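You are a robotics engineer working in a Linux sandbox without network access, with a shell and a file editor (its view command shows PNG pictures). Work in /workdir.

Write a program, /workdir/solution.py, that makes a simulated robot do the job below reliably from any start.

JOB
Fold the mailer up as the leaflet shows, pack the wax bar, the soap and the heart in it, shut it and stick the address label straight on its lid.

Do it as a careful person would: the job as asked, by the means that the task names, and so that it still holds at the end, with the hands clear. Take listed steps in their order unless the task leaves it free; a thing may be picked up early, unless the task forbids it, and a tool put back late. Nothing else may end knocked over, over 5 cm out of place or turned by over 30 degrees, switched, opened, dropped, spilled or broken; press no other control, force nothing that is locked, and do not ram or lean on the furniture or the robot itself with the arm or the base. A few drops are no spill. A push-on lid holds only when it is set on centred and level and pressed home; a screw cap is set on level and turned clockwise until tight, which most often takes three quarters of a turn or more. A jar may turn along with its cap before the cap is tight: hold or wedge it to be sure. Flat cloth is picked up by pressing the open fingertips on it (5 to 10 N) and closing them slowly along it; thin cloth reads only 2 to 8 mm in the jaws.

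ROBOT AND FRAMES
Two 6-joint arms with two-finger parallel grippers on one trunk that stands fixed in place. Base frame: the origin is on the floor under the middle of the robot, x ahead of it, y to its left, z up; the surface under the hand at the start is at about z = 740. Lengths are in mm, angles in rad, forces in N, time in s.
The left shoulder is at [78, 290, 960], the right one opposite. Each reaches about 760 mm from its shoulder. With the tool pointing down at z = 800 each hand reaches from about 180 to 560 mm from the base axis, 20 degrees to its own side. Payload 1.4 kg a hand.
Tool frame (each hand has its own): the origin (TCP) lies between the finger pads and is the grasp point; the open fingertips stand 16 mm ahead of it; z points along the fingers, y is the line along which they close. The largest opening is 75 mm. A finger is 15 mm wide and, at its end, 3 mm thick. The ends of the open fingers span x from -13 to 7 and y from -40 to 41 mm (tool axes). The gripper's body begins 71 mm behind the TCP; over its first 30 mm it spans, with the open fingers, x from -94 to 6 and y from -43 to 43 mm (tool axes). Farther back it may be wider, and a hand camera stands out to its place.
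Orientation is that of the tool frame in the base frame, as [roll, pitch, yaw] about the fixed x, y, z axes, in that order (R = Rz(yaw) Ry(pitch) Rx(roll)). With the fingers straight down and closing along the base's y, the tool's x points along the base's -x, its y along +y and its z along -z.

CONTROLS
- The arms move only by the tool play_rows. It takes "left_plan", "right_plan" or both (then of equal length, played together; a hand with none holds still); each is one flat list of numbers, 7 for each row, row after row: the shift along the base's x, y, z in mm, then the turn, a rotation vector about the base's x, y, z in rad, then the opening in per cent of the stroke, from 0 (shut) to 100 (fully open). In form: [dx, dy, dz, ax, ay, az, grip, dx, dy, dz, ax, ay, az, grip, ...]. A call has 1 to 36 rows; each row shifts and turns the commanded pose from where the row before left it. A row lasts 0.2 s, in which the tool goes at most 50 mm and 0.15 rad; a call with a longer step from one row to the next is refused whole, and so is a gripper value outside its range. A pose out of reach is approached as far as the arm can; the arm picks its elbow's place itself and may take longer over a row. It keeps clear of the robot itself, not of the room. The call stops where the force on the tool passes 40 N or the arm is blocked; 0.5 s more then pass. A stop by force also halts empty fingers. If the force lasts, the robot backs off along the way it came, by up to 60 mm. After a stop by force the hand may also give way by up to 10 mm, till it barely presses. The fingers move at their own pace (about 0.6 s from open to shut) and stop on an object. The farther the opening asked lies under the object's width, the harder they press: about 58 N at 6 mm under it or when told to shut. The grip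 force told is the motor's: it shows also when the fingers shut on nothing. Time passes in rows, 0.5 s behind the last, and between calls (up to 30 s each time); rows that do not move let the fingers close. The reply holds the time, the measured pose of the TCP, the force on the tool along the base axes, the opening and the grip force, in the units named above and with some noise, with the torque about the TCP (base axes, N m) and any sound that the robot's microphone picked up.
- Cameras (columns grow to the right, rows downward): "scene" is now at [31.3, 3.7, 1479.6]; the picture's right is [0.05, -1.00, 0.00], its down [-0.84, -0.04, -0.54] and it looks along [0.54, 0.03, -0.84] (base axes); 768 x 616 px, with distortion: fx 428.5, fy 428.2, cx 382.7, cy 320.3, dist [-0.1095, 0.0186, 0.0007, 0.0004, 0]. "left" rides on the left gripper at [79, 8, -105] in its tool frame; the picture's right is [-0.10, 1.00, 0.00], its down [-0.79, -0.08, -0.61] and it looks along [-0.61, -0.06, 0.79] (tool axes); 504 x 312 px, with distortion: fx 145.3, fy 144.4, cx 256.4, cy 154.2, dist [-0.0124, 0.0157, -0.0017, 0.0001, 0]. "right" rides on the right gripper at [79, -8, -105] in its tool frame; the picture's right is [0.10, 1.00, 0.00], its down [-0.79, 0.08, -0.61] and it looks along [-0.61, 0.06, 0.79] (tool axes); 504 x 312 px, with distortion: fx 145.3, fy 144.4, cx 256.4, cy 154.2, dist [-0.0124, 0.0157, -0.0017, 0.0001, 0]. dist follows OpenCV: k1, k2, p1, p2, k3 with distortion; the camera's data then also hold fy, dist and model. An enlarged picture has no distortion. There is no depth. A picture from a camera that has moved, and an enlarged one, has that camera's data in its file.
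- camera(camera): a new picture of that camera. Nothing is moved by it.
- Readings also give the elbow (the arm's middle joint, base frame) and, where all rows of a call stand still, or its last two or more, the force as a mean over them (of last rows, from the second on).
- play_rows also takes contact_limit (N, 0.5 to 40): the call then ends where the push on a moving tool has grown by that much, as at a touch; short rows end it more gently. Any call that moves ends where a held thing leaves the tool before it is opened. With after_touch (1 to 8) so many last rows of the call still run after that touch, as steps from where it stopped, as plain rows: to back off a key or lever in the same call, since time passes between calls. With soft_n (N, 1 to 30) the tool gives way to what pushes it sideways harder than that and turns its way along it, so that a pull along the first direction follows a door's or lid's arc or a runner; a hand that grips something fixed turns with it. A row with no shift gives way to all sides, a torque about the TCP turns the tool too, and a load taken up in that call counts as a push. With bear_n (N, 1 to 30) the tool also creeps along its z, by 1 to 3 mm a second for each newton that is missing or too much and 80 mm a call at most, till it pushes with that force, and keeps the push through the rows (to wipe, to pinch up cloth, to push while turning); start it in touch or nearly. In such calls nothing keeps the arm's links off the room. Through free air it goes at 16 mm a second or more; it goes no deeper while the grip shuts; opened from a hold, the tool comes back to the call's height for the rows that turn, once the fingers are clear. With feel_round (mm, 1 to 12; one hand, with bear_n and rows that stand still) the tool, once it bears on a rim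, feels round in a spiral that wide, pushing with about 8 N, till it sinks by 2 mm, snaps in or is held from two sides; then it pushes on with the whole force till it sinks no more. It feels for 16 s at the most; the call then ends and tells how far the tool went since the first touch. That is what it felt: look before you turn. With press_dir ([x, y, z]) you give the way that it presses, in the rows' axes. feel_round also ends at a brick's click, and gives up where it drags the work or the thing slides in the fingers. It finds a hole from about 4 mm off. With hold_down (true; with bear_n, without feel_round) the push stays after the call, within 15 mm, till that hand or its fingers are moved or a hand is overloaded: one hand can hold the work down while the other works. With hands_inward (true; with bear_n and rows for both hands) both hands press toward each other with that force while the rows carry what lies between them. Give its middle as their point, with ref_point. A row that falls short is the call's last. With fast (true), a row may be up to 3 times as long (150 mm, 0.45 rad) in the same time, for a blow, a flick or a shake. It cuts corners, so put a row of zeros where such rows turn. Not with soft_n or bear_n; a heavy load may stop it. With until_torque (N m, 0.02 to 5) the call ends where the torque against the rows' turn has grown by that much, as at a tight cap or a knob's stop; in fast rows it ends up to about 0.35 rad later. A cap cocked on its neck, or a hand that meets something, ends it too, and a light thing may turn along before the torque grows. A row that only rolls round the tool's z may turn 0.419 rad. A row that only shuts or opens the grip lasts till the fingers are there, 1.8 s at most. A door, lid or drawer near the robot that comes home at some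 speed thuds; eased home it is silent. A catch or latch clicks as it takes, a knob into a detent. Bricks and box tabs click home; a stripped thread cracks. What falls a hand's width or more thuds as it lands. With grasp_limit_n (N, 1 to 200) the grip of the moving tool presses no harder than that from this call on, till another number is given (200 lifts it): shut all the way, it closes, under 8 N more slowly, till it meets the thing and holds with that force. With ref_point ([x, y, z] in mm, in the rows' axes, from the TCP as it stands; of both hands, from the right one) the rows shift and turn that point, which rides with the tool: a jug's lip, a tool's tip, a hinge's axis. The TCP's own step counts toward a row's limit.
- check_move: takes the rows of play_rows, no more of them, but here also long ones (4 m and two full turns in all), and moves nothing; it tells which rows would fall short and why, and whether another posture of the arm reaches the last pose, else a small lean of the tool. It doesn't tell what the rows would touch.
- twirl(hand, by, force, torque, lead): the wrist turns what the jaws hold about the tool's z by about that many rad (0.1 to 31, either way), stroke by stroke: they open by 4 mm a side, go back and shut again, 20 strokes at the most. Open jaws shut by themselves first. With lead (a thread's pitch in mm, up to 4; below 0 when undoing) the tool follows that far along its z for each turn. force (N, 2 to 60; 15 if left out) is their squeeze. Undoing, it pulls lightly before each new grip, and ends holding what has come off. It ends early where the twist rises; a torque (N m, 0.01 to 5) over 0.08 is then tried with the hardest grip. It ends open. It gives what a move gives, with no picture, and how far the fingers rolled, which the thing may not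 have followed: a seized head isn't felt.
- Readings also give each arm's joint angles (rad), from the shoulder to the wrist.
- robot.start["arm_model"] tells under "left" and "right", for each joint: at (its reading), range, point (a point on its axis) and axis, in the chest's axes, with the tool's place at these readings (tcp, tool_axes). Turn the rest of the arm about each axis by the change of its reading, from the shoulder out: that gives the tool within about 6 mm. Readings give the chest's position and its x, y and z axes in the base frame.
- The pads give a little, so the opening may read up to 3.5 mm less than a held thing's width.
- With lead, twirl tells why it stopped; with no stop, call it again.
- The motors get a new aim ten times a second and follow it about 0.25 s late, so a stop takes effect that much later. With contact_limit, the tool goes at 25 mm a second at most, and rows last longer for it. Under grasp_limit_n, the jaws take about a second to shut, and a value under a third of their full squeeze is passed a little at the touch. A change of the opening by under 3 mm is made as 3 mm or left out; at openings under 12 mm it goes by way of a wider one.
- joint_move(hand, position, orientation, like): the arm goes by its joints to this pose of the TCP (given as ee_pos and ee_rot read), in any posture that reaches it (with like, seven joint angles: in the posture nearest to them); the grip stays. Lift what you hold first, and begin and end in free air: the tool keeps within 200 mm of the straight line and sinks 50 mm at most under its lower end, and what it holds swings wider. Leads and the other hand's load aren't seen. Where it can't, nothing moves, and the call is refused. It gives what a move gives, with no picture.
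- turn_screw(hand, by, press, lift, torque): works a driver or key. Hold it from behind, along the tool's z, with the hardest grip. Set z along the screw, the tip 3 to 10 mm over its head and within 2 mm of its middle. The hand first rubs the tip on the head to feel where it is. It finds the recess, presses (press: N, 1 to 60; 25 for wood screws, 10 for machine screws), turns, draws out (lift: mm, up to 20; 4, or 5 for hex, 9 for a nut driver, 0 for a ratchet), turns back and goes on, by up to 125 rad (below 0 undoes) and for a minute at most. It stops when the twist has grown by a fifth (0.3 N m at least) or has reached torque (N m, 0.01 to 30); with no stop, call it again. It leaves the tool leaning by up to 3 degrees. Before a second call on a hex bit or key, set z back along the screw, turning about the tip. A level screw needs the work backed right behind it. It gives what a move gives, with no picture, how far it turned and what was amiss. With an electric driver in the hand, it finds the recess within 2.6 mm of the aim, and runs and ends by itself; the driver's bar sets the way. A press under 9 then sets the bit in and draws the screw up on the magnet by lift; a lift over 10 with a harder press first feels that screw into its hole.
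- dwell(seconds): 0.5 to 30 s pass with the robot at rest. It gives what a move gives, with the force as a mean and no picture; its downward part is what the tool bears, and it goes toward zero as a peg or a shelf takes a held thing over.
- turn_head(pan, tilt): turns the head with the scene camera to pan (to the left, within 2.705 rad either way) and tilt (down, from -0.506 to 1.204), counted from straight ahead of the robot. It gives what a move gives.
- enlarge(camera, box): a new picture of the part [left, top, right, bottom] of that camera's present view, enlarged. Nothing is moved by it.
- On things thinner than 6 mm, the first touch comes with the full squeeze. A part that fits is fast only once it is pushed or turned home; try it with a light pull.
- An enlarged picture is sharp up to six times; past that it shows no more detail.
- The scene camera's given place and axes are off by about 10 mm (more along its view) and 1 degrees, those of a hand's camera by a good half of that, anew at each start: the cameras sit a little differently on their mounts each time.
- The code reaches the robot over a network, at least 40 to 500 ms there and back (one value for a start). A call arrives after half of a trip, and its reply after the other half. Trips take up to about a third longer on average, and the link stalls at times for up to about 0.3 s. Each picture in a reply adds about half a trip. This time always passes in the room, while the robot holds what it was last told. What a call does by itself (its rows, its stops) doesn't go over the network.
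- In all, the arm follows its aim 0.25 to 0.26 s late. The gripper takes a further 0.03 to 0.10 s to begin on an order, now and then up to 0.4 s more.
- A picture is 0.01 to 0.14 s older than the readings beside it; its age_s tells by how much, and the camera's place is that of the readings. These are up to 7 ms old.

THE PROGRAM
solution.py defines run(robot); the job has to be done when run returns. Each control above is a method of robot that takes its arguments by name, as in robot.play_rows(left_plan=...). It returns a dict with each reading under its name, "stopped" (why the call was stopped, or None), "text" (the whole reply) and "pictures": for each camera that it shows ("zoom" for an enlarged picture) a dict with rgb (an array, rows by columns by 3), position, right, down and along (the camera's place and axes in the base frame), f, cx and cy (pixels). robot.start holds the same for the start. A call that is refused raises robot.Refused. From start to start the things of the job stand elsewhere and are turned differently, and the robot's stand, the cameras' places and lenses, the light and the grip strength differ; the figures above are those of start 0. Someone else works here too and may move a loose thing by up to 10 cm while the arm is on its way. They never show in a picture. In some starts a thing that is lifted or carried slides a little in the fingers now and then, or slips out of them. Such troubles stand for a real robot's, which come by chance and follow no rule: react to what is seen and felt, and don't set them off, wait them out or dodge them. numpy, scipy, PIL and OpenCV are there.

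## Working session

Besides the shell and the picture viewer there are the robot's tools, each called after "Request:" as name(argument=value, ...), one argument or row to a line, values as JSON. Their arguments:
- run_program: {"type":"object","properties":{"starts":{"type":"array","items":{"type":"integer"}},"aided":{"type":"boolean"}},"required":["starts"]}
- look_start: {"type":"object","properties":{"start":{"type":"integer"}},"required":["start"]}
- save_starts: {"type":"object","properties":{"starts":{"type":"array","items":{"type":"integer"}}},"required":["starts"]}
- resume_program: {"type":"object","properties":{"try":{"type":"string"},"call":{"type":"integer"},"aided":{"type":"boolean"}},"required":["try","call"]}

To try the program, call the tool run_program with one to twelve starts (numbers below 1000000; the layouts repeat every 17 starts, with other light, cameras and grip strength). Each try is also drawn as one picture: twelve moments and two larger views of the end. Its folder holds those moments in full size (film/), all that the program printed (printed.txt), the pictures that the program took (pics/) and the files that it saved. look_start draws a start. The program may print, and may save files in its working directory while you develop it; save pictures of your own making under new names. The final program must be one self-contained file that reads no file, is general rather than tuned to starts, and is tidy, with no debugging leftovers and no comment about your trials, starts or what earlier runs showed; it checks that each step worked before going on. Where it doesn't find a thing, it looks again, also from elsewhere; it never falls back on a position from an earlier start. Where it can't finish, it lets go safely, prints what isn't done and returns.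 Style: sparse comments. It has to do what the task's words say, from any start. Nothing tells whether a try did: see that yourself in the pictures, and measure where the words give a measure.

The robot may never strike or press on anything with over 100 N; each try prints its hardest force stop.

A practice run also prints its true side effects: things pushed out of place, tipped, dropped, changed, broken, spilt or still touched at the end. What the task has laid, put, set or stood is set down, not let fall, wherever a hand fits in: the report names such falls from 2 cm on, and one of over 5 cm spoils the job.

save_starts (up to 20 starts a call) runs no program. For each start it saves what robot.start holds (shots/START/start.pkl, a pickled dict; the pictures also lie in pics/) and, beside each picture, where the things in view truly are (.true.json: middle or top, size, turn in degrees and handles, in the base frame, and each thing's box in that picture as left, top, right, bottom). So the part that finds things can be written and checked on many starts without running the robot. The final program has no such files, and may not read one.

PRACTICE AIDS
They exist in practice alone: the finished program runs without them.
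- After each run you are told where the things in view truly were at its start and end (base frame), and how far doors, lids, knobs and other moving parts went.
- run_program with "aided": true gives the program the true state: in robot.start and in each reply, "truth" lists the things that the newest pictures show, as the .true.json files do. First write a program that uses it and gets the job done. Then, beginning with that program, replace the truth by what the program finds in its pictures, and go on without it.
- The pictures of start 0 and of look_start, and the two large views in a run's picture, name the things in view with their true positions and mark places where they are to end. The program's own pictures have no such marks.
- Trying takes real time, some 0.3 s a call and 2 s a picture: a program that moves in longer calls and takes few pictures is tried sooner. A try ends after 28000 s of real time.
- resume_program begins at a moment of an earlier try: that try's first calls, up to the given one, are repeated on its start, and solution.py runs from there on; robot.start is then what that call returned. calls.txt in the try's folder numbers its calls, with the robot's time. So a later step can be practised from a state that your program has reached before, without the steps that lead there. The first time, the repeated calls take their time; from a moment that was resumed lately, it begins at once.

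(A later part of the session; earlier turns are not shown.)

```bash
cd /workdir && cat src/rig.py src/model.py dev/dev.py
```

```text
# Hand poses are those of the fingertips' end, 16 mm ahead of the TCP.
TIP = pose((0, 0, 16.0))
DEG = math.pi / 180
PARK = {h: pose((240, 450 * SIDE[h], 960), turn(Z, 35 * SIDE[h]) @ DOWN) for h in HANDS}


class GiveUp(Exception):
    pass


def frame(z, y):
    z = unit(z)
    y = unit(y - z * np.dot(y, z))
    return np.column_stack([np.cross(y, z), y, z])


def blend(a, b, s):
    return pose(a[:3, 3] * (1 - s) + b[:3, 3] * s, rot(rotvec(b[:3, :3] @ a[:3, :3].T) * s) @ a[:3, :3])


def shifted(t, d):
    return pose(t[:3, 3] + d, t[:3, :3])


class Arm:
    """One arm's true kinematics: joint offsets, sag, the base's and the camera's mounting."""

    SPREAD = vec(1, 2, 2, 5, 2, 1.5, 25, 6, 10, 1, 1, 1, 5, 5, 5, 0.7, 0.7, 0.7, 0.1, 0.1, 0.3, 0.5)
    EXPECTED = np.concatenate([np.zeros(18), (0.03, -0.05, 0.5, 1.0)])

    def __init__(self, hand):
        self.hand = hand
        self.x = self.EXPECTED.copy()
        self.mount = None
        self.shots = []
        self.tip_ray = None

    def load(self, q):
        t, p, a = chain(self.hand, q)
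        masses = ((1.2, (p[1] + p[2]) / 2), (1.0, (p[2] + p[3]) / 2), (0.45, p[4]), (0.4, p[5]), (0.7, apply(t, (-40, 0, -90))))
        m, c = vec(*[m for m, _ in masses]), vec(*[c for _, c in masses])
        return vec(*[9.81e-3 * np.cross(m[j - 1:] @ (c[j - 1:] - p[j]), -Z) @ a[j] for j in range(1, 5)])

    def base(self, x):
        foot = pose((60, 300 * SIDE[self.hand], 919))
        return foot @ nudge(np.concatenate([x[6:9], x[9:12] * DEG])) @ inv(foot)

    def slack(self, x, load):
        return (x[:6] + np.concatenate([[0], x[18:22] * load, [0]])) * DEG

    def tip(self, q, x=None, load=None):
        x = self.x if x is None else x
        return self.base(x) @ chain(self.hand, q + self.slack(x, self.load(q) if load is None else load))[0] @ TIP

    def lens(self, x=None):
        x = self.x if x is None else x
        return self.mount @ nudge(np.concatenate([x[12:15], x[15:18] * DEG]))

    def joints(self, t):
        """Joint readings that put the fingertips at t, and the room left to the joints' limits."""
        q, room = solve_arm(self.hand, inv(self.base(self.x)) @ t @ inv(TIP))
        q = q - self.slack(self.x, self.load(q))
        return q, min(room + 0.1 if room > -0.1 and q[2] > 0.25 else room, (q - Q_MIN).min(), (Q_MAX - q).min())

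    def lever(self, q):
        """Joint torques in N m for each newton that the fingertips exert."""
        t, p, a = chain(self.hand, q)
        return np.cross(a, (t @ TIP)[:3, 3] - p) / 1000

    def fit(self):
        def error(x):
            lens, out = self.lens(x), [0.5 * (x - self.EXPECTED) / self.SPREAD]
            for q, load, seen, _ in self.shots:
                t, s = self.tip(q, x, load), seen @ inv(lens)
                out += [t[:3, 3] - s[:3, 3], cv2.Rodrigues(t[:3, :3] @ s[:3, :3].T)[0].ravel() * 3 / DEG]
            if self.tip_ray is not None:
                v = apply(inv(lens), (5.5, 0, 0))
                out.append((v[:2] - self.tip_ray * v[2]) * (3, 1))
            return np.concatenate(out)

        fit = optimize.least_squares(error, self.x, loss="soft_l1", x_scale=self.SPREAD, max_nfev=12)
        self.x = fit.x
        return np.linalg.norm(fit.fun[22:22 + 6 * len(self.shots)].reshape(-1, 6), axis=1)


class Way:
    """A point on a hand's path: the fingertips' pose, the gap of the jaws and the force to exert."""

    def __init__(self, t=None, gap=None, force=(0, 0, 0)):
        self.t, self.gap, self.force = t, gap, np.asarray(force, float)

    def after(self, last):
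        return Way(last.t if self.t is None else self.t, last.gap if self.gap is None else self.gap, self.force)


class Rig:
    """Moves both hands to true poses and takes pictures whose cameras are placed truly."""

    GAIN = vec(80, 80, 80, 10, 10, 10)
    FLEX = vec(0, 0.03, 0.03, 0.7, 0.9, 0.9) * DEG
    STICTION = vec(0.2, 0.3, 0.3, 0.22, 0.2, 0.2) * DEG

    def __init__(self, robot):
        self.robot = robot
        self.reply = robot.start
        self.arm = {h: Arm(h) for h in HANDS}
        self.way, self.sent, self.aim, self.lead = {}, {}, {}, {}
        self.scene_fix = np.eye(4)
        self.scene = None
        self.sounds = ""
        for h in HANDS:
            self.rest(h, self.width(h))
            self.arm[h].mount = inv(self.reading(h) @ TIP) @ View(robot.start["pictures"][h]).given

    def rest(self, hand, gap):
        self.way[hand], self.sent[hand] = Way(self.at(hand), gap), self.reading(hand)
        self.aim[hand], self.lead[hand] = self.joints(hand), np.zeros(6)

    def reading(self, hand):
        return pose(self.reply[hand + "_ee_pos"], Rotation.from_euler("xyz", self.reply[hand + "_ee_rot"]).as_matrix())

    def joints(self, hand):
        return solve_arm(hand, self.reading(hand))[0]

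    def at(self, hand):
        q = self.joints(hand)
        return self.arm[hand].tip(q - self.FLEX * self.GAIN * (self.aim.get(hand, q) - q))

    def tip(self, hand):
        return self.at(hand)[:3, 3]

    def width(self, hand):
        return self.reply[hand + "_grip_width"]

    def force(self, hand):
        """What the fingertips exert, from how far the joints trail their aim."""
        q = self.joints(hand)
        return np.linalg.lstsq(self.arm[hand].lever(q) / self.GAIN[:, None], self.aim[hand] - q, rcond=None)[0]

    def legs(self, paths):
        paths = {h: p if isinstance(p, list) else [p] for h, p in paths.items() if p is not None}
        here = {h: self.way[h] for h in paths}
        for i in range(max(map(len, paths.values()))):
            ways = {h: p[min(i, len(p) - 1)] for h, p in paths.items()}
            there = {h: (w if isinstance(w, Way) else Way(w)).after(here[h]) for h, w in ways.items()}
            yield here, there
            here = there

    def move(self, paths, step=30.0, **options):
        """Goes straight from point to point of each hand's path, by step mm a row. Tells whether it got to the end."""
        rows = []
        for here, there in self.legs(paths):
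            n = max(max(np.linalg.norm(b.t[:3, 3] - here[h].t[:3, 3]) / step, np.linalg.norm(b.force - here[h].force) / 3,
                        np.linalg.norm(rotvec(b.t[:3, :3] @ here[h].t[:3, :3].T)) / min(0.13, 0.03 + 0.007 * step))
                    for h, b in there.items())
            n = max(1, math.ceil(n - 1e-6))
            for s in np.arange(1, n + 1) / n:
                rows.append({h: Way(blend(here[h].t, b.t, s), here[h].gap * (1 - s) + b.gap * s, here[h].force * (1 - s) + b.force * s)
                             for h, b in there.items()})
        return self.play(rows, **options)

    def travel(self, paths):
        """Goes through free air from point to point by the joints, so that every pose on the way can be reached."""
        rows = []
        for here, there in self.legs(paths):
            ends = {h: [np.clip(self.arm[h].joints(w[h].t)[0], Q_MIN + 0.02, Q_MAX - 0.02) for w in (here, there)] for h in here}
            n = math.ceil(max(np.abs((b - a) / (0.09, 0.1, 0.1, 0.12, 0.12, 0.13)).max() for a, b in ends.values()) + 1e-6)
            for s in np.arange(1, n + 1) / n:
                rows.append({h: Way(self.arm[h].tip(a + (b - a) * s), there[h].gap) for h, (a, b) in ends.items()})
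        return self.play(rows)

    def play(self, rows, **options):
        hands, steps = list(rows[0]), []
        sent, aim, lead = dict(self.sent), dict(self.aim), dict(self.lead)
        for row in rows:
            last, d = dict(sent), {}
            for h, way in row.items():
                q = self.arm[h].joints(way.t)[0]
                q = q + self.arm[h].lever(q) @ way.force * (1 / self.GAIN + self.FLEX)
                aim[h], lead[h] = q, np.clip(lead[h] + 2 * (q - aim[h]), -self.STICTION, self.STICTION)
                sent[h] = chain(h, q + lead[h])[0]
                d[h] = np.concatenate([sent[h][:3, 3] - last[h][:3, 3], rotvec(sent[h][:3, :3] @ last[h][:3, :3].T)])
            n = math.ceil(max(max(np.linalg.norm(v[:3]) / 49, np.linalg.norm(v[3:]) / 0.147, 1e-3) for v in d.values()))
            steps += [{h: (d[h] / n, row[h], blend(last[h], sent[h], (k + 1) / n), aim[h], lead[h]) for h in hands} for k in range(n)]
        for i in range(0, len(steps), 36):
            part = steps[i:i + 36]
            plans = {h + "_plan": [float(v) for s in part for v in (*s[h][0], np.clip(s[h][1].gap / 0.75, 0, 100))] for h in hands}
            self.heard(self.robot.play_rows(**plans, **options))
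            for h in hands:
                _, self.way[h], self.sent[h], self.aim[h], self.lead[h] = part[-1][h]
            if self.reply["stopped"] or "out of reach" in self.reply["text"]:
                for h in hands:
                    self.rest(h, self.way[h].gap)
                return False
        return True

    def settle(self, hand, target, within=1.0, axes=np.eye(3), tries=3):
        """Shifts the aim until the fingertips are at the target along the given axes."""
        for _ in range(tries):
            miss = (target - self.tip(hand)) @ axes.T @ axes
            if np.linalg.norm(miss) < within:
                break
            way = self.way[hand]
            self.move({hand: Way(shifted(way.t, 0.8 * miss), force=way.force)})

    def heard(self, reply):
        self.reply = reply
        self.sounds += " ".join(s for s in reply["text"].split("\n") if "click" in s or "thud" in s)

    def grip(self, hand, gap, **options):
        self.move({hand: Way(gap=gap, force=self.way[hand].force)}, **options)

    def scene_view(self):
        self.scene = View(self.robot.camera(camera="scene")["pictures"]["scene"])
        self.scene.pose = self.scene.given @ self.scene_fix
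        return self.scene

    def close_up(self, point, radius):
        s = self.scene
        uv = s.project(point)
        half = radius * s.f[0] / np.linalg.norm(point - s.pose[:3, 3]) * vec(1, s.h / s.w)
        box = np.clip(np.concatenate([uv - half, uv + half]), 0, (s.w, s.h, s.w, s.h))
        view = View(self.robot.enlarge(camera="scene", box=[int(v) for v in box])["pictures"]["zoom"])
        view.pose = s.pose
        return view

    def hand_view(self, hand, box=None):
        if box is None:
            view = View(self.robot.camera(camera=hand)["pictures"][hand])
        else:
            view = View(self.robot.enlarge(camera=hand, box=box)["pictures"]["zoom"])
        view.pose = self.at(hand) @ self.arm[hand].lens()
        return view

    def look_at(self, point):
        d = point - vec(30, 0, 1480)
        pan, tilt = math.atan2(d[1], d[0]), math.atan2(-d[2], math.hypot(d[0], d[1]))
        self.heard(self.robot.turn_head(pan=pan, tilt=min(tilt, 1.2)))
        return self.scene_view()


class Panel:
    """A stiff piece of the mailer, with its crease, in the flat blank's coordinates."""

    def __init__(self, parent, hinge, out, corners):
        self.parent = parent
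        c = vec(*corners)
        self.corners = c if cv2.contourArea(np.float32(c), True) > 0 else c[::-1]
        # The crease's frame: x runs out along the flat panel, y along the crease, z up.
        self.crease = pose((*hinge, CARD / 2), frame(Z, np.cross(Z, (*out, 0))))
        side = np.roll(self.corners, -1, 0) - self.corners
        self.normals = side[:, ::-1] * (1, -1) / np.linalg.norm(side, axis=1, keepdims=True)
        self.offsets = (self.normals * self.corners).sum(1)
        lo, hi = self.corners.min(0), self.corners.max(0)
        grid = np.mgrid[lo[0] + 3:hi[0]:8, lo[1] + 3:hi[1]:8].reshape(2, -1).T
        dots = np.concatenate([self.corners, along_polygon(self.corners, 5, 0)[0], grid[self.beyond(grid) < 0]])
        self.dots = np.column_stack([dots, np.full(len(dots), CARD / 2)])
        self.rim, along = along_polygon(self.corners, 4.0, 1.5)
        self.rim_along = np.column_stack([along, np.zeros(len(along))])
        self.face = grid[self.beyond(grid) < -4][::3]

    def beyond(self, p):
        return (p[..., :2] @ self.normals.T - self.offsets).max(-1)


def make_panels():
    def both(half):
        return flat_outline(vec(*half))

    panels = {"floor": Panel(None, (0, 0), (1, 0), both([(98.25, -59), (98.25, 59)])),
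              "front": Panel("floor", (0, -59), (0, -1), both([(94.8, -121.3), (94.8, -59)])),
              "back": Panel("floor", (0, 59), (0, 1), both([(94.8, 59), (94.8, 122)])),
              "lid": Panel("back", (0, 122), (0, 1), both([(87.05, 122), (87.05, 236.9)])),
              "tuck": Panel("lid", (0, 236.9), (0, 1), both([(82.5, 236.9), (82.2, 272), (80.2, 281), (75, 288), (68, 292), (59, 293.5)]))}
    ear = vec((94.8, 63), (146.5, 63), (149.5, 66), (149.5, 104), (124, 117.5), (94.8, 119.5))
    wing = vec((87.05, 124), (97, 126.6), (106.5, 131), (115, 138), (123, 146), (132.2, 158.6), (141, 173.8), (141, 211), (87.05, 230))
    for hand in HANDS:
        s = -SIDE[hand]
        for name, parent, x, y, corners in (
                ("front ear", "front", 94.8, -91, ear * (1, -1)), ("back ear", "back", 94.8, 91, ear), ("wing", "lid", 87.05, 192, wing),
                ("outer", "floor", 98.25, 0, [(98.25, -60.1), (161.3, -60.1), (161.3, 60.1), (98.25, 60.1)]),
                ("top", hand + " outer", 161.3, 0, [(161.3, -56), (168.1, -55.7), (168.1, 55.7), (161.3, 56)]),
                ("inner", hand + " top", 168.1, 0, [(168.1, -55.7), (229, -53), (229, 53), (168.1, 55.7)])):
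            panels[hand + " " + name] = Panel(parent, (s * x, y), (s, 0), vec(*corners) * (s, 1))
    return panels


PANELS = make_panels()


class Mailer:
    """Where the mailer lies and how far each crease is folded, in degrees."""

    def __init__(self, place, angles=None):
        self.place = place
        self.angle = dict.fromkeys(PANELS, 0.0) | (angles or {})

    def bent(self, angles):
        return Mailer(self.place, self.angle | angles)

    def poses(self):
        out = {None: self.place}
        for name, p in PANELS.items():
            out[name] = out[p.parent] @ p.crease @ pose((0, 0, 0), turn(Y, -self.angle[name])) @ inv(p.crease)
        return out

    def crease(self, name):
        return self.poses()[PANELS[name].parent] @ PANELS[name].crease

    def dots(self, names=PANELS):
        poses = self.poses()
        return np.concatenate([apply(poses[n], PANELS[n].dots) for n in names])


def hull(points):
    """Planes that bound the points: the hull's faces, and more that cut its sharp corners."""
    ways = vec(*[unit(d) for d in np.mgrid[-1:2, -1:2, -1:2].reshape(3, -1).T if d.any()])
    planes = np.concatenate([spatial.ConvexHull(points).equations, np.column_stack([ways, -(points @ ways.T).max(0)])])
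    return np.unique(planes.round(4), axis=0)


def brick(xs, ys, zs):
    return vec(*[(x, y, z) for x in xs for y in ys for z in zs])


FINGER_CUTS = [brick((6, x), (0, y), (z,)) for x, y, z in ((-5, 2, 0), (-31, 5.5, -25), (-64, 15, -50), (-94, 24, -60), (-94, 24, -72))]
FINGER = [np.concatenate(pair) for pair in zip(FINGER_CUTS, FINGER_CUTS[1:])]
BODY = [brick((-94, 6), (-45, 45), (-72, -97)), brick((61, 97), (-26, 26), (-102, -140)), brick((0, 70), (-14, 14), (-105, -135))]
FINGER_HULLS, BODY_HULLS = [hull(p) for p in FINGER], [hull(p) for p in BODY]


def to_segment(points, a, b):
    s = np.clip((points - a) @ (b - a) / ((b - a) @ (b - a)), 0, 1)
    return np.linalg.norm(points - a - s[:, None] * (b - a), axis=1)


class Shape:
    """The room that one arm takes up with its fingertips at t."""

    def __init__(self, arm, t, gap=0.0):
        q, self.room = arm.joints(t)
        self.t, self.gap = t, gap
        p = apply(t @ inv(chain(arm.hand, q)[0] @ TIP), chain(arm.hand, q)[1])
        self.links = [(apply(t, (-44, 0, -110)), p[4], 33), (p[4], p[3], 43), (p[3], p[2], 45), (p[2], p[1], 50)]

    def distance(self, points, fingers=True):
        """How far each point is from the arm."""
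        v = apply(inv(self.t), points)
        d = [(v @ h[:, :3].T + h[:, 3]).max(1) for h in BODY_HULLS]
        if fingers:
            v[:, 1] = np.abs(v[:, 1]) - self.gap / 2
            d += [(v @ h[:, :3].T + h[:, 3]).max(1) for h in FINGER_HULLS]
        return np.min(d + [to_segment(points, a, b) - r for a, b, r in self.links], 0)

    def parts(self):
        fingers = [(p + (0, self.gap / 2, 0)) * (1, s, 1) for p in FINGER for s in (1, -1)]
        return [(apply(self.t, p), 0) for p in fingers + BODY] + [(vec(a, b), r) for a, b, r in self.links]

    def balls(self):
        finger = np.concatenate(FINGER_CUTS) + (0, self.gap / 2, 0)
        corners = apply(self.t, np.concatenate([finger, finger * (1, -1, 1), brick((-94, -44, 6), (-45, 0, 45), (-72, -97)), BODY[1]]))
        balls = [(*(a + (b - a) * s), r) for a, b, r in self.links for s in np.linspace(0, 1, 5)]
        return np.concatenate([np.column_stack([corners, np.zeros(len(corners))]), balls])

    def apart(self, other):
        return min((a.distance(b[:, :3]) - b[:, 3]).min() for a, b in ((self, other.balls()), (other, self.balls())))

    def off_table(self):
        b = np.delete(self.balls(), np.r_[0:8, 20:28], 0)
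        return (b[:, 2] - b[:, 3]).min() - TABLE

    def off_trunk(self):
        b = self.balls()[:-7]
        return (np.linalg.norm(np.maximum(np.abs(b[:, :3] - (0, 0, 800)) - (165, 500, 50), 0), axis=1) - b[:, 3]).min()


def hand_pose(p, lean_x, lean_y, spin):
    """Fingertips at p, the camera toward the bearing spin, and the wrist then leaned toward x and y, in degrees."""
    return pose(p, rot(vec(-lean_y, lean_x, 0) * DEG) @ turn(Z, spin + 180) @ DOWN)

import os, sys, pickle, traceback
np.set_printoptions(precision=1, suppress=True, linewidth=200)
LOG = open('log.txt', 'w')
def log(*a):
    print(*[round(float(v), 2) if isinstance(v, (float, np.floating)) else v for v in a], file=LOG, flush=True)

class Spy:
    def __init__(s, robot, n=0):
        s._r = robot; s.n = n; s.truth = robot.start.get('truth'); s.start = robot.start; s.Refused = robot.Refused; s.t = 0
    def __getattr__(s, k):
        f = getattr(s._r, k)
        def g(**kw):
            s.n += 1
            r = f(**kw)
            if r.get('truth'): s.truth = r['truth']
            s.t = r.get('time_s', s.t)
            if r.get('stopped'): log('   STOP', s.n, r['stopped'][:150])
            if k == 'play_rows':
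                for l in r['text'].split('\n'):
                    if not l.startswith(('time_s', 'left_', 'right_', 'chest', 'head pan', 'left joints', 'right joints', 'stopped', 'stops so far')): log('   TEXT', s.n, l[:170])
            return r
        return g

def _pack(o):
    if isinstance(o, Spy): return ('@robot',)
    if type(o) is globals().get(type(o).__name__) and type(o).__module__ == __name__ and hasattr(o, '__dict__'):
        return ('@obj', type(o).__name__, {k: _pack(v) for k, v in o.__dict__.items()})
    if isinstance(o, dict): return {k: _pack(v) for k, v in o.items() if k not in ('pictures',)}
    if isinstance(o, list): return [_pack(v) for v in o]
    return o
def _unpack(o, robot):
    if isinstance(o, tuple) and len(o) and isinstance(o[0], str) and o[0] == '@robot': return robot
    if isinstance(o, tuple) and len(o) and isinstance(o[0], str) and o[0] == '@obj':
        x = object.__new__(globals()[o[1]]); x.__dict__.update({k: _unpack(v, robot) for k, v in o[2].items()}); return x
    if isinstance(o, dict): return {k: _unpack(v, robot) for k, v in o.items()}
    if isinstance(o, list): return [_unpack(v, robot) for v in o]
    return o
def checkpoint(name, state, spy):
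    log('CHECKPOINT', name, 'call', spy.n, 't', spy.t)
    pickle.dump((spy.n, _pack(state)), open(f'cp_{name}.pkl', 'wb'))
def restore(path, robot):
    n, st = pickle.load(open('/workdir/runs/' + path, 'rb')); spy = Spy(robot, n)
    return _unpack(st, spy), spy
_last = {}
def angles(spy):
    now = {t['name'].replace('mailer ', '').replace('left ', 'L').replace('right ', 'R').replace(' wall', '').replace(' ear', 'E').replace('wall ',''): round(t['now']) for t in spy.truth or [] if 'now' in t}
    now |= {'@': (*[round(c) for c in t['centre']], round(t['yaw']), t['tilt']) for t in spy.truth or [] if t['name'] == 'mailer'}
    out = ' '.join(f'{k}={v}' for k, v in now.items() if (v != _last.get(k) if k == '@' else abs(v - _last.get(k, 0)) > 1))
    _last.update({k: v for k, v in now.items() if k == '@' or abs(v - _last.get(k, 0)) > 1})
    return [out]
def show(rig, tag, B=None, hands=HANDS):
    Bi = inv(B) if B is not None else np.eye(4)
    log(rig.robot.n, tag, *[f"{h[0].upper()}{apply(Bi, rig.tip(h))} e{Bi[:3,:3]@(rig.tip(h)-rig.way[h].t[:3,3])} f{Bi[:3,:3]@rig.force(h)} g{rig.width(h)}" for h in hands])
def brief(m):
    return f"[{m.place[0,3]:.1f} {m.place[1,3]:.1f} {yaw_of(m.place):.1f}] "+' '.join(f"{k.replace('left ','L').replace('right ','R').replace(' ear','E')}={v:.1f}" for k,v in m.angle.items() if abs(v)>0.05)
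_k = [0]
def snap(rig, p, rad=200, tag=''):
    v = rig.close_up(np.asarray(p, float), rad); log(rig.robot.n, '  snap', _k[0], tag, *angles(rig.robot)); cv2.imwrite(f's{_k[0]:02d}.jpg', v.rgb[..., ::-1]); _k[0] += 1
    return v
def hsnap(rig, h, box=None):
    v = rig.hand_view(h, box); log(rig.robot.n, '  hsnap', _k[0], *angles(rig.robot)); cv2.imwrite(f's{_k[0]:02d}.jpg', v.rgb[..., ::-1]); _k[0] += 1
    return v
def overlay(view, m, hidden=None):
    im = view.rgb.copy()
    e = Edges(view, m, PANELS, np.zeros((view.h, view.w), np.float32) if hidden is None else hidden)
    if hidden is not None: im[hidden > .5] //= 2
    for p, ev in zip(e.uv, e.evidence()): cv2.circle(im, tuple(np.int32(p * 8)), 12, (255, 255, 0) if ev > .5 else (255, 0, 255), -1, cv2.LINE_AA, 3)
    return im
def keep(im):
    cv2.imwrite(f's{_k[0]:02d}.jpg', im[..., ::-1]); _k[0] += 1
def S(b, tag, p=(0, 20, 50), rad=230):
    show(b.rig, tag, b.mailer.place); snap(b.rig, apply(b.mailer.place, p), rad)
def recentre(b):
    rig=b.rig; d=np.append(np.mean([a.x[6:8] for a in rig.arm.values()],0),0)
    for h,a in rig.arm.items(): a.x[6:9]-=d; rig.way[h]=Way(shifted(rig.way[h].t,-d),rig.way[h].gap,rig.way[h].force)
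    rig.scene.pose=shifted(rig.scene.pose,-d); rig.scene_fix=inv(rig.scene.given)@rig.scene.pose; b.mailer.place=shifted(b.mailer.place,-d)
def P(b,tag):
    out=[]
    for p in ((0,70,50),(0,-62,40),(95*b.side,0,60)): b.rig.close_up(apply(b.mailer.place,p),25); out+=angles(b.rig.robot)
    show(b.rig,tag+' '+' '.join(out),b.mailer.place)
DEEP=False
def Q(b,tag,p=None,hands=None):
    b.rig.close_up(apply(b.mailer.place,(92*b.side,0,50) if p is None else p),25)
    show(b.rig,tag+' '+angles(b.rig.robot)[0],b.mailer.place,hands or [b.worker])
def resync(b):
    rig=b.rig; rig.reply=rig.robot.start
    for h in HANDS:
        t=rig.sent[h]; off=np.linalg.norm(rig.reading(h)[:3,3]-t[:3,3])
        rig.heard(rig.robot.joint_move(hand=h,position=[float(v) for v in t[:3,3]],orientation=[float(v) for v in Rotation.from_matrix(t[:3,:3]).as_euler('xyz')]))
        log('resync',h,off,np.linalg.norm(rig.reading(h)[:3,3]-t[:3,3]))
    b.look()
```

```bash
cd /workdir && cat src/kin.py src/vis0.py src/blank.py src/track.py src/calib.py src/slide.py
```

```text
import math
import time

import cv2
import numpy as np
from scipy import ndimage, optimize, spatial
from scipy.spatial.transform import Rotation

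L, R = "left", "right"
HANDS = (L, R)
SIDE = {L: 1.0, R: -1.0}
OTHER = {L: R, R: L}
X, Y, Z = np.eye(3)
DOWN = np.diag([-1.0, 1.0, -1.0])


def vec(*a):
    return np.array(a, float)


def unit(v):
    return np.asarray(v, float) / np.linalg.norm(v)


def rot(v):
    return cv2.Rodrigues(np.asarray(v, float))[0]


def rotvec(m):
    return Rotation.from_matrix(m).as_rotvec()


def turn(axis, deg):
    return rot(np.asarray(axis, float) * math.radians(deg))


def pose(p, r=None):
    t = np.eye(4)
    t[:3, 3] = p
    if r is not None:
        t[:3, :3] = r
    return t


def inv(t):
    return pose(-t[:3, :3].T @ t[:3, 3], t[:3, :3].T)


def apply(t, p):
    return np.asarray(p, float) @ t[:3, :3].T + t[:3, 3]


def nudge(v):
    return pose(v[:3], rot(v[3:6]))


def wrap(deg):
    return (deg + 180.0) % 360.0 - 180.0


Q_REF = vec(0, 0, math.pi / 2, math.pi / 2, math.pi / 2, 0)
Q_MIN = vec(-2.583, -1.535, 0.035, -1.535, 0.035, -2.059)
Q_MAX = vec(3.019, 2.059, 3.054, 1.535, 3.106, 2.059)


def chain(hand, q):
    """Tool pose, joint points and joint axes for the six joint angles."""
    s = SIDE[hand]
    y = 300.0 * s
    points = vec((60, y, 919), (80, y, 960), (80, y, 1224), (325, y, 1284), (325, y, 1210), (325, y, 1174.7))
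    axes = vec(-s * Z, Y, Y, Y, s * X, s * Z)
    t = np.eye(4)
    for j in range(6):
        r = rot(axes[j] * (q[j] - Q_REF[j]))
        step = pose(points[j] - r @ points[j], r)
        points[j], axes[j] = apply(t, points[j]), t[:3, :3] @ axes[j]
        t = t @ step
    return t @ pose((281, y, 1043.7), DOWN), points, axes


def solve_arm(hand, t):
    """Joint angles for a tool pose, and the least distance to a joint limit (below 0: out of reach)."""
    s = SIDE[hand]
    w = apply(t, (-44, 0, -166.3)) - vec(60, 300 * s, 960)
    az = math.atan2(w[1], w[0])
    r = rot(-az * Z) @ t[:3, :3]
    side = math.asin(np.clip(r[1, 2], -1, 1))
    pitch = math.atan2(-r[0, 2], -r[2, 2])
    m = (rot(pitch * Y) @ rot(side * X)).T @ r @ DOWN
    roll = math.atan2(m[1, 0], m[0, 0])
    u = math.hypot(w[0], w[1]) - 20 + 74 * math.sin(pitch)
    v = w[2] + 74 * math.cos(pitch)
    a, b, d = 264.0, math.hypot(245, 60), math.hypot(u, v)
    c = (a * a + b * b - d * d) / (2 * a * b)
    inner = math.acos(np.clip(c, -1, 1))
    q2 = math.atan2(u, v) - math.asin(np.clip(b * math.sin(inner) / d, -1, 1))
    q3 = math.pi / 2 + math.pi / 2 + math.atan2(60, 245) - inner
    q4 = math.pi / 2 + pitch - q2 - (q3 - math.pi / 2)
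    q = vec(-s * az, q2, q3, q4, math.pi / 2 + s * side, s * roll)
    room = min((q - Q_MIN).min(), (Q_MAX - q).min(), (a + b - d) / 100)
    return q, room


TABLE = 740.0
CARD = 2.7


class View:
    """A picture with its camera's lens and pose."""

    def __init__(self, pic):
        self.rgb = np.ascontiguousarray(pic["rgb"])
        self.h, self.w = self.rgb.shape[:2]
        self.f = vec(pic["f"], pic.get("fy", pic["f"]))
        self.c = vec(pic["cx"], pic["cy"])
        self.dist = np.asarray(pic.get("dist", np.zeros(5)), float)
        axes = np.array([pic["right"], pic["down"], pic["along"]], float).T
        self.given = pose(pic["position"], Rotation.from_matrix(axes).as_matrix())
        self.pose = self.given
        r, g, b = np.moveaxis(self.rgb.astype(np.float32), -1, 0)
        self.tint = (g + b) / 2 - r
        self.hue = self.tint / (r + g + b + 30)
        self.teal = (self.tint > 0.17 * (g + r) + 4) & (g > 0.8 * b)
        self.wood = (r - b > 0.17 * (r + b) + 6) & (g > 0.6 * r) & (r > 45)

    def project(self, points, at=None):
        v = apply(inv(self.pose if at is None else at), points)
        n = v[..., :2] / np.maximum(v[..., 2:], 1.0)
        x, y = n[..., 0], n[..., 1]
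        k1, k2, p1, p2, _ = self.dist
        r2 = np.minimum(x * x + y * y, 6.0)
        k = 1 + k1 * r2 + k2 * r2 * r2
        bent = np.stack([x * k + 2 * p1 * x * y + p2 * (r2 + 2 * x * x), y * k + p1 * (r2 + 2 * y * y) + 2 * p2 * x * y], -1)
        return np.where(v[..., 2:] > 5, bent * self.f + self.c, -1e4)

    def rays(self, uv):
        k = vec((self.f[0], 0, self.c[0]), (0, self.f[1], self.c[1]), (0, 0, 1))
        n = cv2.undistortPoints(np.asarray(uv, float).reshape(-1, 1, 2), k, self.dist)[:, 0]
        return np.column_stack([n, np.ones(len(n))]) @ self.pose[:3, :3].T

    def on_level(self, uv, z):
        d = self.rays(uv)
        return self.pose[:3, 3] + d * ((z - self.pose[2, 3]) / d[:, 2:])

    def sample(self, image, uv, outside=0.0):
        uv = np.asarray(uv, np.float32)
        flat = uv.reshape(-1, 2)
        n = len(flat)
        flat = np.concatenate([flat, np.zeros((-n % 512, 2), np.float32)]).reshape(-1, 512, 2)
        out = cv2.remap(np.asarray(image, np.float32), flat, None, cv2.INTER_LINEAR, borderValue=(outside,) * 4)
        return out.reshape(-1, *image.shape[2:])[:n].reshape(*uv.shape[:-1], *image.shape[2:])

    def inside(self, uv, margin=2):
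        return ((uv >= margin) & (uv <= vec(self.w, self.h) - 1 - margin)).all(-1)


def level(x, y, yaw, z=TABLE):
    return pose((x, y, z), turn(Z, yaw))


def yaw_of(t):
    return math.degrees(math.atan2(t[1, 0], t[0, 0]))


def along_polygon(poly, spacing, margin=2.0, closed=True):
    """Points along a polygon's sides with each side's direction."""
    points, tangents = [], []
    for a, b in zip(poly, np.roll(poly, -1, 0) if closed else poly[1:]):
        length = np.linalg.norm(b - a)
        if length > 2 * margin + 1:
            n = max(1, int((length - 2 * margin) / spacing))
            for s in margin + (np.arange(n) + 0.5) * (length - 2 * margin) / n:
                points.append(a + (b - a) * s / length)
                tangents.append((b - a) / length)
    return np.array(points), np.array(tangents)


def flat_outline(half):
    return np.concatenate([half, half[::-1] * (-1, 1)])


def find_flat_blank(views, outline):
    """Coarse pose of the flat blank from its colour, with the share of it that fits."""
    cell = 4.0
    xs, ys = np.meshgrid(np.arange(-120, 1100, cell), np.arange(-800, 800, cell), indexing="ij")
    grid = np.stack([xs, ys, 0 * xs + TABLE + CARD], -1)
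    vote = np.zeros(xs.shape, np.float32)
    for v in views:
        vote += v.sample(v.teal.astype(np.float32) - v.wood, v.project(grid))
    vote = np.clip(vote, -1, 1)
    best, k = (-1e9,), 80
    for yaw in range(0, 360, 3):
        shape = np.zeros((2 * k + 1, 2 * k + 1), np.uint8)
        p = outline @ turn(Z, yaw)[:2, :2].T / cell + k
        cv2.fillPoly(shape, [np.int32(p[:, ::-1] * 16)], 1, shift=4)
        score = cv2.matchTemplate(vote, shape.astype(np.float32), cv2.TM_CCORR) / shape.sum()
        i, j = np.unravel_index(score.argmax(), score.shape)
        best = max(best, (score[i, j], xs[i + k, 0], ys[0, j + k], yaw))
    return level(*best[1:]), best[0]


def find_edges(view, points, outward, reach):
    """Where the card's colour ends near each point, looking outward: pixels, normals and which were found."""
    uv = view.project(points)
    side = view.project(points + np.cross(Z, outward)) - uv
    normal = side[:, ::-1] * (1, -1) / (np.linalg.norm(side, axis=1, keepdims=True) + 1e-9)
    normal *= np.sign(((view.project(points + outward) - uv) * normal).sum(1, keepdims=True))
    s = np.arange(-reach - 3, reach + 3.01, 0.5)
    line = uv[:, None] + s[None, :, None] * normal[:, None]
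    tint = ndimage.gaussian_filter1d(view.sample(view.tint, line), 1.2, axis=1)
    teal, wood = view.sample(view.teal, line), view.sample(view.wood, line)
    drop = tint[:, :-2] - tint[:, 2:]
    k = 6 + (drop[:, 5:-5] * (1 - 0.3 * np.abs(s[6:-6]) / reach)).argmax(1)
    i = np.arange(len(k))
    a, b, c = drop[i, k - 2], drop[i, k - 1], drop[i, k]
    offset = s[k] + 0.5 * np.clip(0.5 * (a - c) / np.minimum(a - 2 * b + c, -1e-6), -1, 1)
    beyond = np.minimum(k[:, None] + np.arange(3, 12), len(s) - 1)
    ok = (teal[i, k - 5] > 0.5) & (wood[i[:, None], beyond].max(1) > 0.5) & (b > 4)
    ok &= view.inside(line[i, k - 6]) & view.inside(line[i, k + 6])
    return uv + offset[:, None] * normal, normal, ok


def outline_points(outline, spacing=5.0):
    p, t = along_polygon(outline, spacing)
    return np.column_stack([p, np.full(len(p), CARD)]), np.column_stack([t[:, 1], -t[:, 0], np.zeros(len(p))])


def locate_camera(view, blank, outline, reaches=(25, 18, 12, 8, 5, 3, 2)):
    """Moves the view's pose until the flat blank's outline fits; gives the edges that were used."""
    points, outward = outline_points(outline)
    points, outward = apply(blank, points), outward @ blank[:3, :3].T
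    start, x = view.pose, np.zeros(6)
    scale = vec(1, 1, 1, 0.01, 0.01, 0.01)
    for reach in reaches:
        uv, normal, ok = find_edges(view, points, outward, reach)
        if ok.sum() < 20:
            view.pose = start
            return None

        def error(x):
            e = ((view.project(points[ok], start @ nudge(x * scale)) - uv[ok]) * normal[ok]).sum(1)
            return np.concatenate([e, x * reach * 0.01])

        fit = optimize.least_squares(error, x, loss="cauchy", f_scale=reach / 5, max_nfev=15)
        x = fit.x
        view.pose = start @ nudge(x * scale)
    good = np.flatnonzero(ok)[np.abs(fit.fun[:-6]) < 1.0]
    return good, uv[good], normal[good], float(np.median(np.abs(fit.fun[:-6])))


def locate_flat(view, blank, outline, reaches=(20, 12, 6, 3, 3)):
    points, outward = outline_points(outline)
    for reach in reaches:
        uv, normal, ok = find_edges(view, apply(blank, points), outward @ blank[:3, :3].T, reach)
        if ok.sum() < 20:
            return None

        def error(x):
            return ((view.project(apply(blank @ level(*x, 0), points[ok])) - uv[ok]) * normal[ok]).sum(1)

        blank = blank @ level(*optimize.least_squares(error, np.zeros(3), loss="cauchy", f_scale=reach / 5, max_nfev=15).x, 0)
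    return blank


# Half of the flat mailer in its own frame: x to its right, y toward the lid, origin in the middle of the floor.
HALF = vec((10, -121.3), (95, -121.3), (95, -119.5), (124, -117.5), (149.5, -104), (149.5, -66), (146.5, -63),
           (96, -63), (96, -59), (105, -60.1), (161.3, -60.1), (161.3, -56), (229, -53), (229, 53), (161.3, 56),
           (161.3, 60.1), (105, 60.1), (96, 59), (96, 63), (146.5, 63), (149.5, 66), (149.5, 104), (124, 117.5),
           (95, 119.5), (95, 122), (88, 124), (97, 126.6), (106.5, 131), (115, 138), (123, 146), (132.2, 158.6),
           (141, 173.8), (141, 211), (87.5, 230), (87.5, 237), (82.5, 237), (82.2, 272), (80.2, 281), (75, 288),
           (68, 292), (59, 293.5))
OUTLINE = flat_outline(HALF)


SIDES = max(len(p.corners) for p in PANELS.values())
NORMALS = vec(*[np.resize(p.normals, (SIDES, 2)) for p in PANELS.values()])
OFFSETS = vec(*[np.resize(p.offsets, SIDES) for p in PANELS.values()])


def family(name):
    return [name] + [n for child, p in PANELS.items() if p.parent == name for n in family(child)]


def face_seen(poses, eye, rays):
    """For each ray, the number of the panel whose coloured face it meets first; -1 for a cut edge or none."""
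    back = vec(*[inv(poses[n]) for n in PANELS])
    o, d = back[:, :3, :3] @ eye + back[:, :3, 3], rays @ back[:, :3, :3].transpose(0, 2, 1)
    depths = []
    for z in (CARD * (o[:, 2] > CARD / 2), CARD * (o[:, 2] <= CARD / 2)):
        s = (z - o[:, 2])[:, None] / (d[..., 2] + 1e-12)
        p = o[:, None, :2] + s[..., None] * d[..., :2]
        inside = ((p @ NORMALS.transpose(0, 2, 1)) < OFFSETS[:, None] + 0.01).all(-1) & (s > 0)
        depths.append(np.where(inside, s, np.inf))
    depths = np.concatenate(depths + [np.full((1, len(rays)), 1e9)])
    first = depths.argmin(0)
    return np.where(first < len(PANELS), first, -1)


class Edges:
    """The places in a view where the mailer's colour should end at the given panels' rims, as the model has it."""

    def __init__(self, view, mailer, names, hidden):
        poses, eye, order = mailer.poses(), view.pose[:3, 3], list(PANELS)
        local, owner, uv, normal, faces = [], [], [], [], []
        for n in names:
            p, t = PANELS[n], poses[n]
            for z in (0, CARD):
                rim = np.column_stack([p.rim, np.full(len(p.rim), z)])
                a, b = view.project(apply(t, [rim, rim + p.rim_along]))
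                local.append(rim)
                uv.append(a)
                normal.append((b - a)[:, ::-1] * (1, -1))
                owner += [order.index(n)] * len(rim)
            faces.append(apply(t, np.column_stack([p.face, np.full(len(p.face), CARD / 2)])))
        local, owner, uv, normal = np.concatenate(local), np.array(owner), np.concatenate(uv), np.concatenate(normal)
        normal /= np.linalg.norm(normal, axis=1, keepdims=True) + 1e-9
        faces = view.project(np.concatenate(faces))
        probes = np.concatenate([uv + k * normal for k in (-2, -0.4, 0.4, 2)] + [faces])
        teal = face_seen(poses, eye, view.rays(probes)) >= 0
        free = view.inside(probes, 4) & (view.sample(hidden, probes) < 0.5)
        n = 4 * len(uv)
        a, b, c, d = teal[:n].reshape(4, -1)
        ok = (a == b) & (b != c) & (c == d) & free[:n].reshape(4, -1).all(0)
        normal[c] *= -1
        self.view, self.local, self.owner, self.uv, self.normal = view, local[ok], owner[ok], uv[ok], normal[ok]
        self.faces = faces[teal[n:] & free[n:]]

    def tealness(self, uv):
        return np.clip((self.view.sample(self.view.hue, uv) - 0.03) / 0.09, 0, 1) if len(uv) else np.zeros(0)

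    def evidence(self):
        return np.max([self.tealness(self.uv + (k - 2) * self.normal) * (1 - self.tealness(self.uv + (k + 2) * self.normal))
                       for k in (-2, 0, 2)], 0)

    def score(self):
        return (self.evidence() - 0.35).sum() - (1 - self.tealness(self.faces)).sum()

    def snap(self, reach):
        """Moves each place to the nearest end of the colour; tells which were found."""
        if not len(self.uv):
            return np.zeros(0, bool)
        s = np.arange(-reach - 3, reach + 3.01, 0.5)
        line = self.uv[:, None] + s[None, :, None] * self.normal[:, None]
        tint, teal = ndimage.gaussian_filter1d(self.view.sample(self.view.tint, line), 1.2, axis=1), self.tealness(line)
        drop = (tint[:, 5:-7] - tint[:, 7:-5]) * teal[:, 2:-10] * (1 - teal[:, 10:-2])
        k = (drop * (1 - 0.5 * np.abs(s[6:-6]) / reach)).argmax(1)
        i = np.arange(len(k))
        self.uv = self.uv + s[k + 6, None] * self.normal
        return (teal[i, k + 2] > 0.6) & (teal[i, k + 10] < 0.5) & (drop[i, k] > 2)

    def points(self, poses):
        t = vec(*[poses[n] for n in PANELS])[self.owner]
        return (t[:, :3, :3] @ self.local[..., None])[..., 0] + t[:, :3, 3]

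    def miss(self, poses):
        return ((self.view.project(self.points(poses)) - self.uv) * self.normal).sum(1)


def arm_mask(view, shapes):
    mask = np.zeros((view.h, view.w), np.uint8)
    for shape in shapes:
        for part, radius in shape.parts():
            depth = apply(inv(view.pose), part)[:, 2].min()
            if depth > 20:
                outline = cv2.convexHull(np.int32(np.clip(view.project(part), -20000, 20000)))
                cv2.fillConvexPoly(mask, outline, 1)
                cv2.polylines(mask, [outline], True, 1, int(min(2 * (radius + 3) * view.f[0] / depth, 900)) + 1)
    return mask.astype(np.float32)


def scan_crease(view, hidden, mailer, names, angles, unsure=()):
    """The best fitting angle, the same for each of the named creases."""
    parts = [n for n in family(names[0]) if not any(n in family(u) for u in unsure if u in family(names[0]))]

    def score(a):
        return Edges(view, mailer.bent(dict.fromkeys(names, a)), parts, hidden).score()

    return mailer.bent(dict.fromkeys(names, float(max(np.arange(angles[0], angles[1] + 1, 2), key=score))))


def search_mailer(view, hidden, mailer, reach=112):
    """Where the mailer's outline fits best, far round its last place."""
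    teal = cv2.blur(np.clip((view.hue - 0.03) / 0.09, 0, 1), (5, 5))
    shifts = np.mgrid[-reach:reach + 1:7, -reach:reach + 1:7, :1].reshape(3, -1).T
    best = (-1, mailer)
    for yaw in range(-30, 31, 5):
        turned = Mailer(mailer.place @ level(0, 0, yaw, 0), mailer.angle)
        e = Edges(view, turned, PANELS, 0 * hidden)
        uv, normal = view.project(e.points(turned.poses())[::3] + shifts[:, None]), 8 * e.normal[::3]
        score = (view.sample(teal, uv - normal) - view.sample(teal, uv + normal)).sum(1)
        best = max(best, (score.max(), Mailer(shifted(turned.place, shifts[score.argmax()]), mailer.angle)), key=lambda b: b[0])
    return best[1]


def fit_mailer(views, mailer, free, reaches=(8, 5, 3, 2), stay=1.0):
    """Fits the mailer's place and the named creases to the views; gives it with the share of its edges that fit."""
    start, x = mailer, np.zeros(3 + len(free))

    def model(x):
        return Mailer(start.place @ level(*x[:3], 0), start.angle | {n: start.angle[n] + a for n, a in zip(free, x[3:])})

    for reach in reaches:
        edges = [Edges(v, model(x), PANELS, hidden) for v, hidden in views]
        found = np.concatenate([e.snap(reach) for e in edges])

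        def error(x):
            poses = model(x).poses()
            return np.concatenate([e.miss(poses) for e in edges]) * found

        r = error(x)
        jac = np.column_stack([(error(x + 0.05 * d) - r) / 0.05 for d in np.eye(len(x))])
        prior, dx = np.diag(np.concatenate([np.full(3, 0.02 * stay), np.full(len(free), 0.05)])), 0 * x
        for _ in range(8):
            w = 1 / (1 + ((r + jac @ dx) / (0.3 * reach)) ** 2)
            dx = -np.linalg.solve(jac.T @ (jac * w[:, None]) + prior, jac.T @ (r * w) + prior @ x)
        x = x + dx
    return model(x), (found & (np.abs(r + jac @ dx) < 1.5)).sum() / max(len(found), 50)


def fingertip_ray(view):
    """Direction to the end of the shut fingers in an enlarged picture of their own camera."""
    grey = view.rgb.astype(np.float32)
    dark = (np.abs(view.tint) < 0.12 * grey.mean(2) + 5) & (grey.max(2) < 110) & ~view.wood
    labels, _ = ndimage.label(ndimage.binary_opening(dark, np.ones((7, 7))))
    rows = np.bincount(labels[-3][labels[-3] > 0], minlength=2)
    ys, xs = np.nonzero(labels == rows.argmax())
    if not rows.any() or ys.min() < 5:
        return None
    top = ys < ys.min() + 25
    if not 15 < np.ptp(xs[top]) < 60:
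        return None
    return (vec(xs[top].mean(), ys.min()) - view.c) / view.f


def survey_poses(hand, middle):
    s, out = SIDE[hand], []
    for dx, dy, z, lean_x, lean_y, spin in ((-20, 40, 190, 0, 25, 0), (-90, 110, 130, 40, 0, 30), (-110, 40, 120, 10, 10, -70),
                                            (40, 110, 120, 30, 15, -110), (90, 0, 120, -20, 35, -40), (-20, -90, 120, 15, 20, 10),
                                            (-100, -30, 110, 0, 0, 50), (0, 90, 110, 25, 30, 60), (10, 20, 100, 0, 25, -10)):
        r = turn(X, -lean_x * s) @ turn(Y, -lean_y) @ turn(Z, spin * s) @ DOWN
        out.append(pose(middle + vec(dx, dy * s, z), r))
    return out


def calibrate_arm(rig, hand, blank):
    arm = rig.arm[hand]
    middle = apply(blank, (0, 50, 0))
    middle[:2] = np.clip(middle[:2], (390, -60), (470, 60))
    for t in survey_poses(hand, middle):
        if arm.joints(t)[1] < 0.03:
            continue
        rig.travel({hand: Way(t, 0)})
        view, q = rig.hand_view(hand), rig.joints(hand)
        if not arm.shots:
            view.pose = blank @ inv(find_flat_blank([view], OUTLINE)[0]) @ view.pose
        found = locate_camera(view, blank, OUTLINE, (25, 18, 12, 8, 5, 3, 2)[2 * (len(arm.shots) > 2):])
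        if found is None or len(found[0]) < 70 or found[3] > 0.22:
            continue
        arm.shots.append((q, arm.load(q), view.pose, len(found[0])))
        if arm.tip_ray is None:
            arm.tip_ray = fingertip_ray(rig.hand_view(hand, [216, 120, 300, 172]))
        errors = arm.fit()
        rig.way[hand] = Way(arm.tip(rig.aim[hand]), 0)
    rig.travel({hand: [shifted(rig.way[hand].t, (0, 0, 80)), PARK[hand]]})
    return errors


def finger_pose(hand, p):
    """A hand that points down at p, leaning toward its own shoulder as far as its reach asks for."""
    out = vec(p[0] - 60, p[1] - 300 * SIDE[hand], 0)
    lean = np.clip((np.linalg.norm(out) - 380) / 4.5, 0, 40) * DEG
    z = unit(unit(out) * math.tan(lean) - Z - SIDE[hand] * 0.2 * Y)
    return pose(p, frame(z, unit(Y + 0.3 * SIDE[hand] * X)))


def find_table_edge(view):
    """How far ahead the table begins, where the work is done."""
    xs, ys = np.meshgrid(np.arange(100, 640, 2.0), np.arange(-400, 501, 10.0))
    uv = view.project(np.stack([xs, ys, 0 * xs + TABLE], -1))
    rgb, wood = view.sample(view.rgb, uv), view.sample(view.wood, uv) > 0.5
    r, g, _ = np.median(rgb[wood & (xs > 340)], 0)
    top = wood & (rgb[..., 1] > 0.68 * g) & (rgb[..., 1] > (g / r - 0.07) * rgb[..., 0])
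    step = ndimage.correlate1d(top.astype(float), np.repeat([-1.0, 1.0], 10), axis=1)

    def fit(line):
        columns = np.round((line[0] + line[1] * ys[:, 0] - 100) / 2).astype(int)
        return step[np.arange(len(ys)), columns.clip(0)].sum()

    x, slope = max(((x, k) for x in range(130, 380, 3) for k in np.arange(-0.2, 0.21, 0.02)), key=fit)
    return x + 120 * abs(slope)


def between(a, b, s, pivot=(0, 48, 0)):
    """Part of the way from place a to place b, turning about the blank's middle."""
    return blend(a @ pose(pivot), b @ pose(pivot), s) @ inv(pose(pivot))


FOLLOW = 0.7


def off_card(points):
    return np.min([p.beyond(points) for p in PANELS.values()], 0)


def choose_fingers(rig, mailer, goal, edge):
    """Two points on the flat blank by which the hands can take it to the goal, though they slip on it."""
    grid = np.mgrid[-210:211:15, -105:286:15].reshape(2, -1).T
    grid = np.column_stack([grid, np.full(len(grid), CARD)])
    shares = np.linspace(0, 1, 5)
    tracks = np.stack([apply(between(mailer.place, goal, s / FOLLOW), grid) for s in shares], 1)
    slips = np.stack([apply(inv(between(mailer.place, goal, s)), tracks[:, k]) for k, s in enumerate(shares)], 1)
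    on_card = np.max([off_card(slips + d) for d in 10 * vec(X, Y, -X, -Y)], (0, 2)) < 2
    usable = {}
    for h in HANDS:
        reach = np.linalg.norm(tracks[..., :2] - (60, 300 * SIDE[h]), axis=-1)
        ok = (tracks[..., 0] > max(edge + 25, 270)) & (reach > 250) & (reach < 560) & (tracks[..., 1] > -215)
        usable[h] = np.flatnonzero(ok.all(1) & on_card), np.maximum(reach.max(1) - 430, 0)
    (i, far_i), (j, far_j) = usable[L], usable[R]
    across = (tracks[i][:, None, :, 1] - tracks[j][:, :, 1]).min(-1)
    span = np.linalg.norm(grid[i][:, None] - grid[j], axis=-1)
    off = np.linalg.norm((grid[i][:, None] + grid[j]) / 2 - (0, 48, CARD), axis=-1)
    cost = np.abs(span - 320) + 0.5 * off + 0.7 * (far_i[i][:, None] + far_j[j]) + np.maximum(160 - across, 0)
    cost[(across < 100) | (span < 220)] = np.inf
    for k in np.argsort(cost, None)[:12]:
        a, b = np.unravel_index(k, cost.shape)
        if np.isfinite(cost[a, b]):
            shapes = [[Shape(rig.arm[h], finger_pose(h, p)) for p in tracks[n]] for h, n in ((L, i[a]), (R, j[b]))]
            if all(min(l.room, r.room) > 0.08 and l.apart(r) > 20 and min(l.off_trunk(), r.off_trunk()) > 10 for l, r in zip(*shapes)):
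                return {L: grid[i[a]], R: grid[j[b]]}
    return None


def stroke(rig, mailer, goal, points, press=4.0):
    """Presses on two points of the blank and slides it toward the goal."""
    def ways(s, up=0.0, down=0.0, drag=0.0):
        out = {}
        for h, p in points.items():
            here, ahead = (apply(between(mailer.place, goal, k / FOLLOW), p) for k in (s, s + 0.01))
            out[h] = Way(finger_pose(h, here + up * Z), 0, -down * Z + drag * unit(ahead - here + 1e-6))
        return out

    def paths(steps):
        return {h: [w[h] for w in steps] for h in HANDS}

    rig.travel(paths([ways(0, 90), ways(0, 30)]))
    rig.move(paths([ways(0, 8), ways(0), ways(0, down=press)] + [ways(s, 0, press, 0.5 * press) for s in np.linspace(0, 1, 7)]), 16)
    show(rig,'stroke')
    let_up(rig, HANDS, 90)


def let_up(rig, hands, height):
    """Takes the push off where the hands have got to, and lifts them."""
    for h in hands:
        rig.way[h] = Way(rig.at(h), rig.way[h].gap, rig.force(h))
    rig.move({h: [rig.at(h), shifted(rig.at(h), 10 * Z), shifted(rig.at(h), height * Z)] for h in hands})


def slide_flat(rig, mailer, goal, edge):
    """Slides the flat blank clear of the things round it, turns it there and brings it to the goal."""
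    middle = vec(edge + 205, 20, TABLE)
    for _ in range(16):
        turning = abs(wrap(yaw_of(goal) - yaw_of(mailer.place)))
        if turning < 4 and np.linalg.norm(goal[:3, 3] - mailer.place[:3, 3]) < 12:
            return mailer
        aim = goal
        if turning > 25:
            centred = np.linalg.norm(apply(mailer.place, (0, 48, 0)) - middle) < 35
            aim = pose(middle, (goal if centred else mailer.place)[:3, :3]) @ pose((0, -48, 0))
        for share in 0.8 ** np.arange(10):
            there = between(mailer.place, aim, share)
            points = choose_fingers(rig, mailer, there, edge)
            if points:
                break
        else:
            raise GiveUp("the blank lies where the hands can't slide it")
        log('plan',brief(mailer),'->',brief(Mailer(there)),points[L][:2],points[R][:2])
        stroke(rig, mailer, there, points)
        mailer = see_flat(rig)
    raise GiveUp("the blank doesn't follow the hands")


def shapes_now(rig):
    return [Shape(rig.arm[h], rig.at(h), rig.width(h)) for h in HANDS]


def see_flat(rig):
    place, share = find_flat_blank([rig.scene_view()], OUTLINE)
    view = rig.close_up(apply(place, (0, 50, 0)), 330)
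    return fit_mailer([(view, arm_mask(view, shapes_now(rig)))], Mailer(place), [], (20, 12, 6, 3, 2))[0]
```

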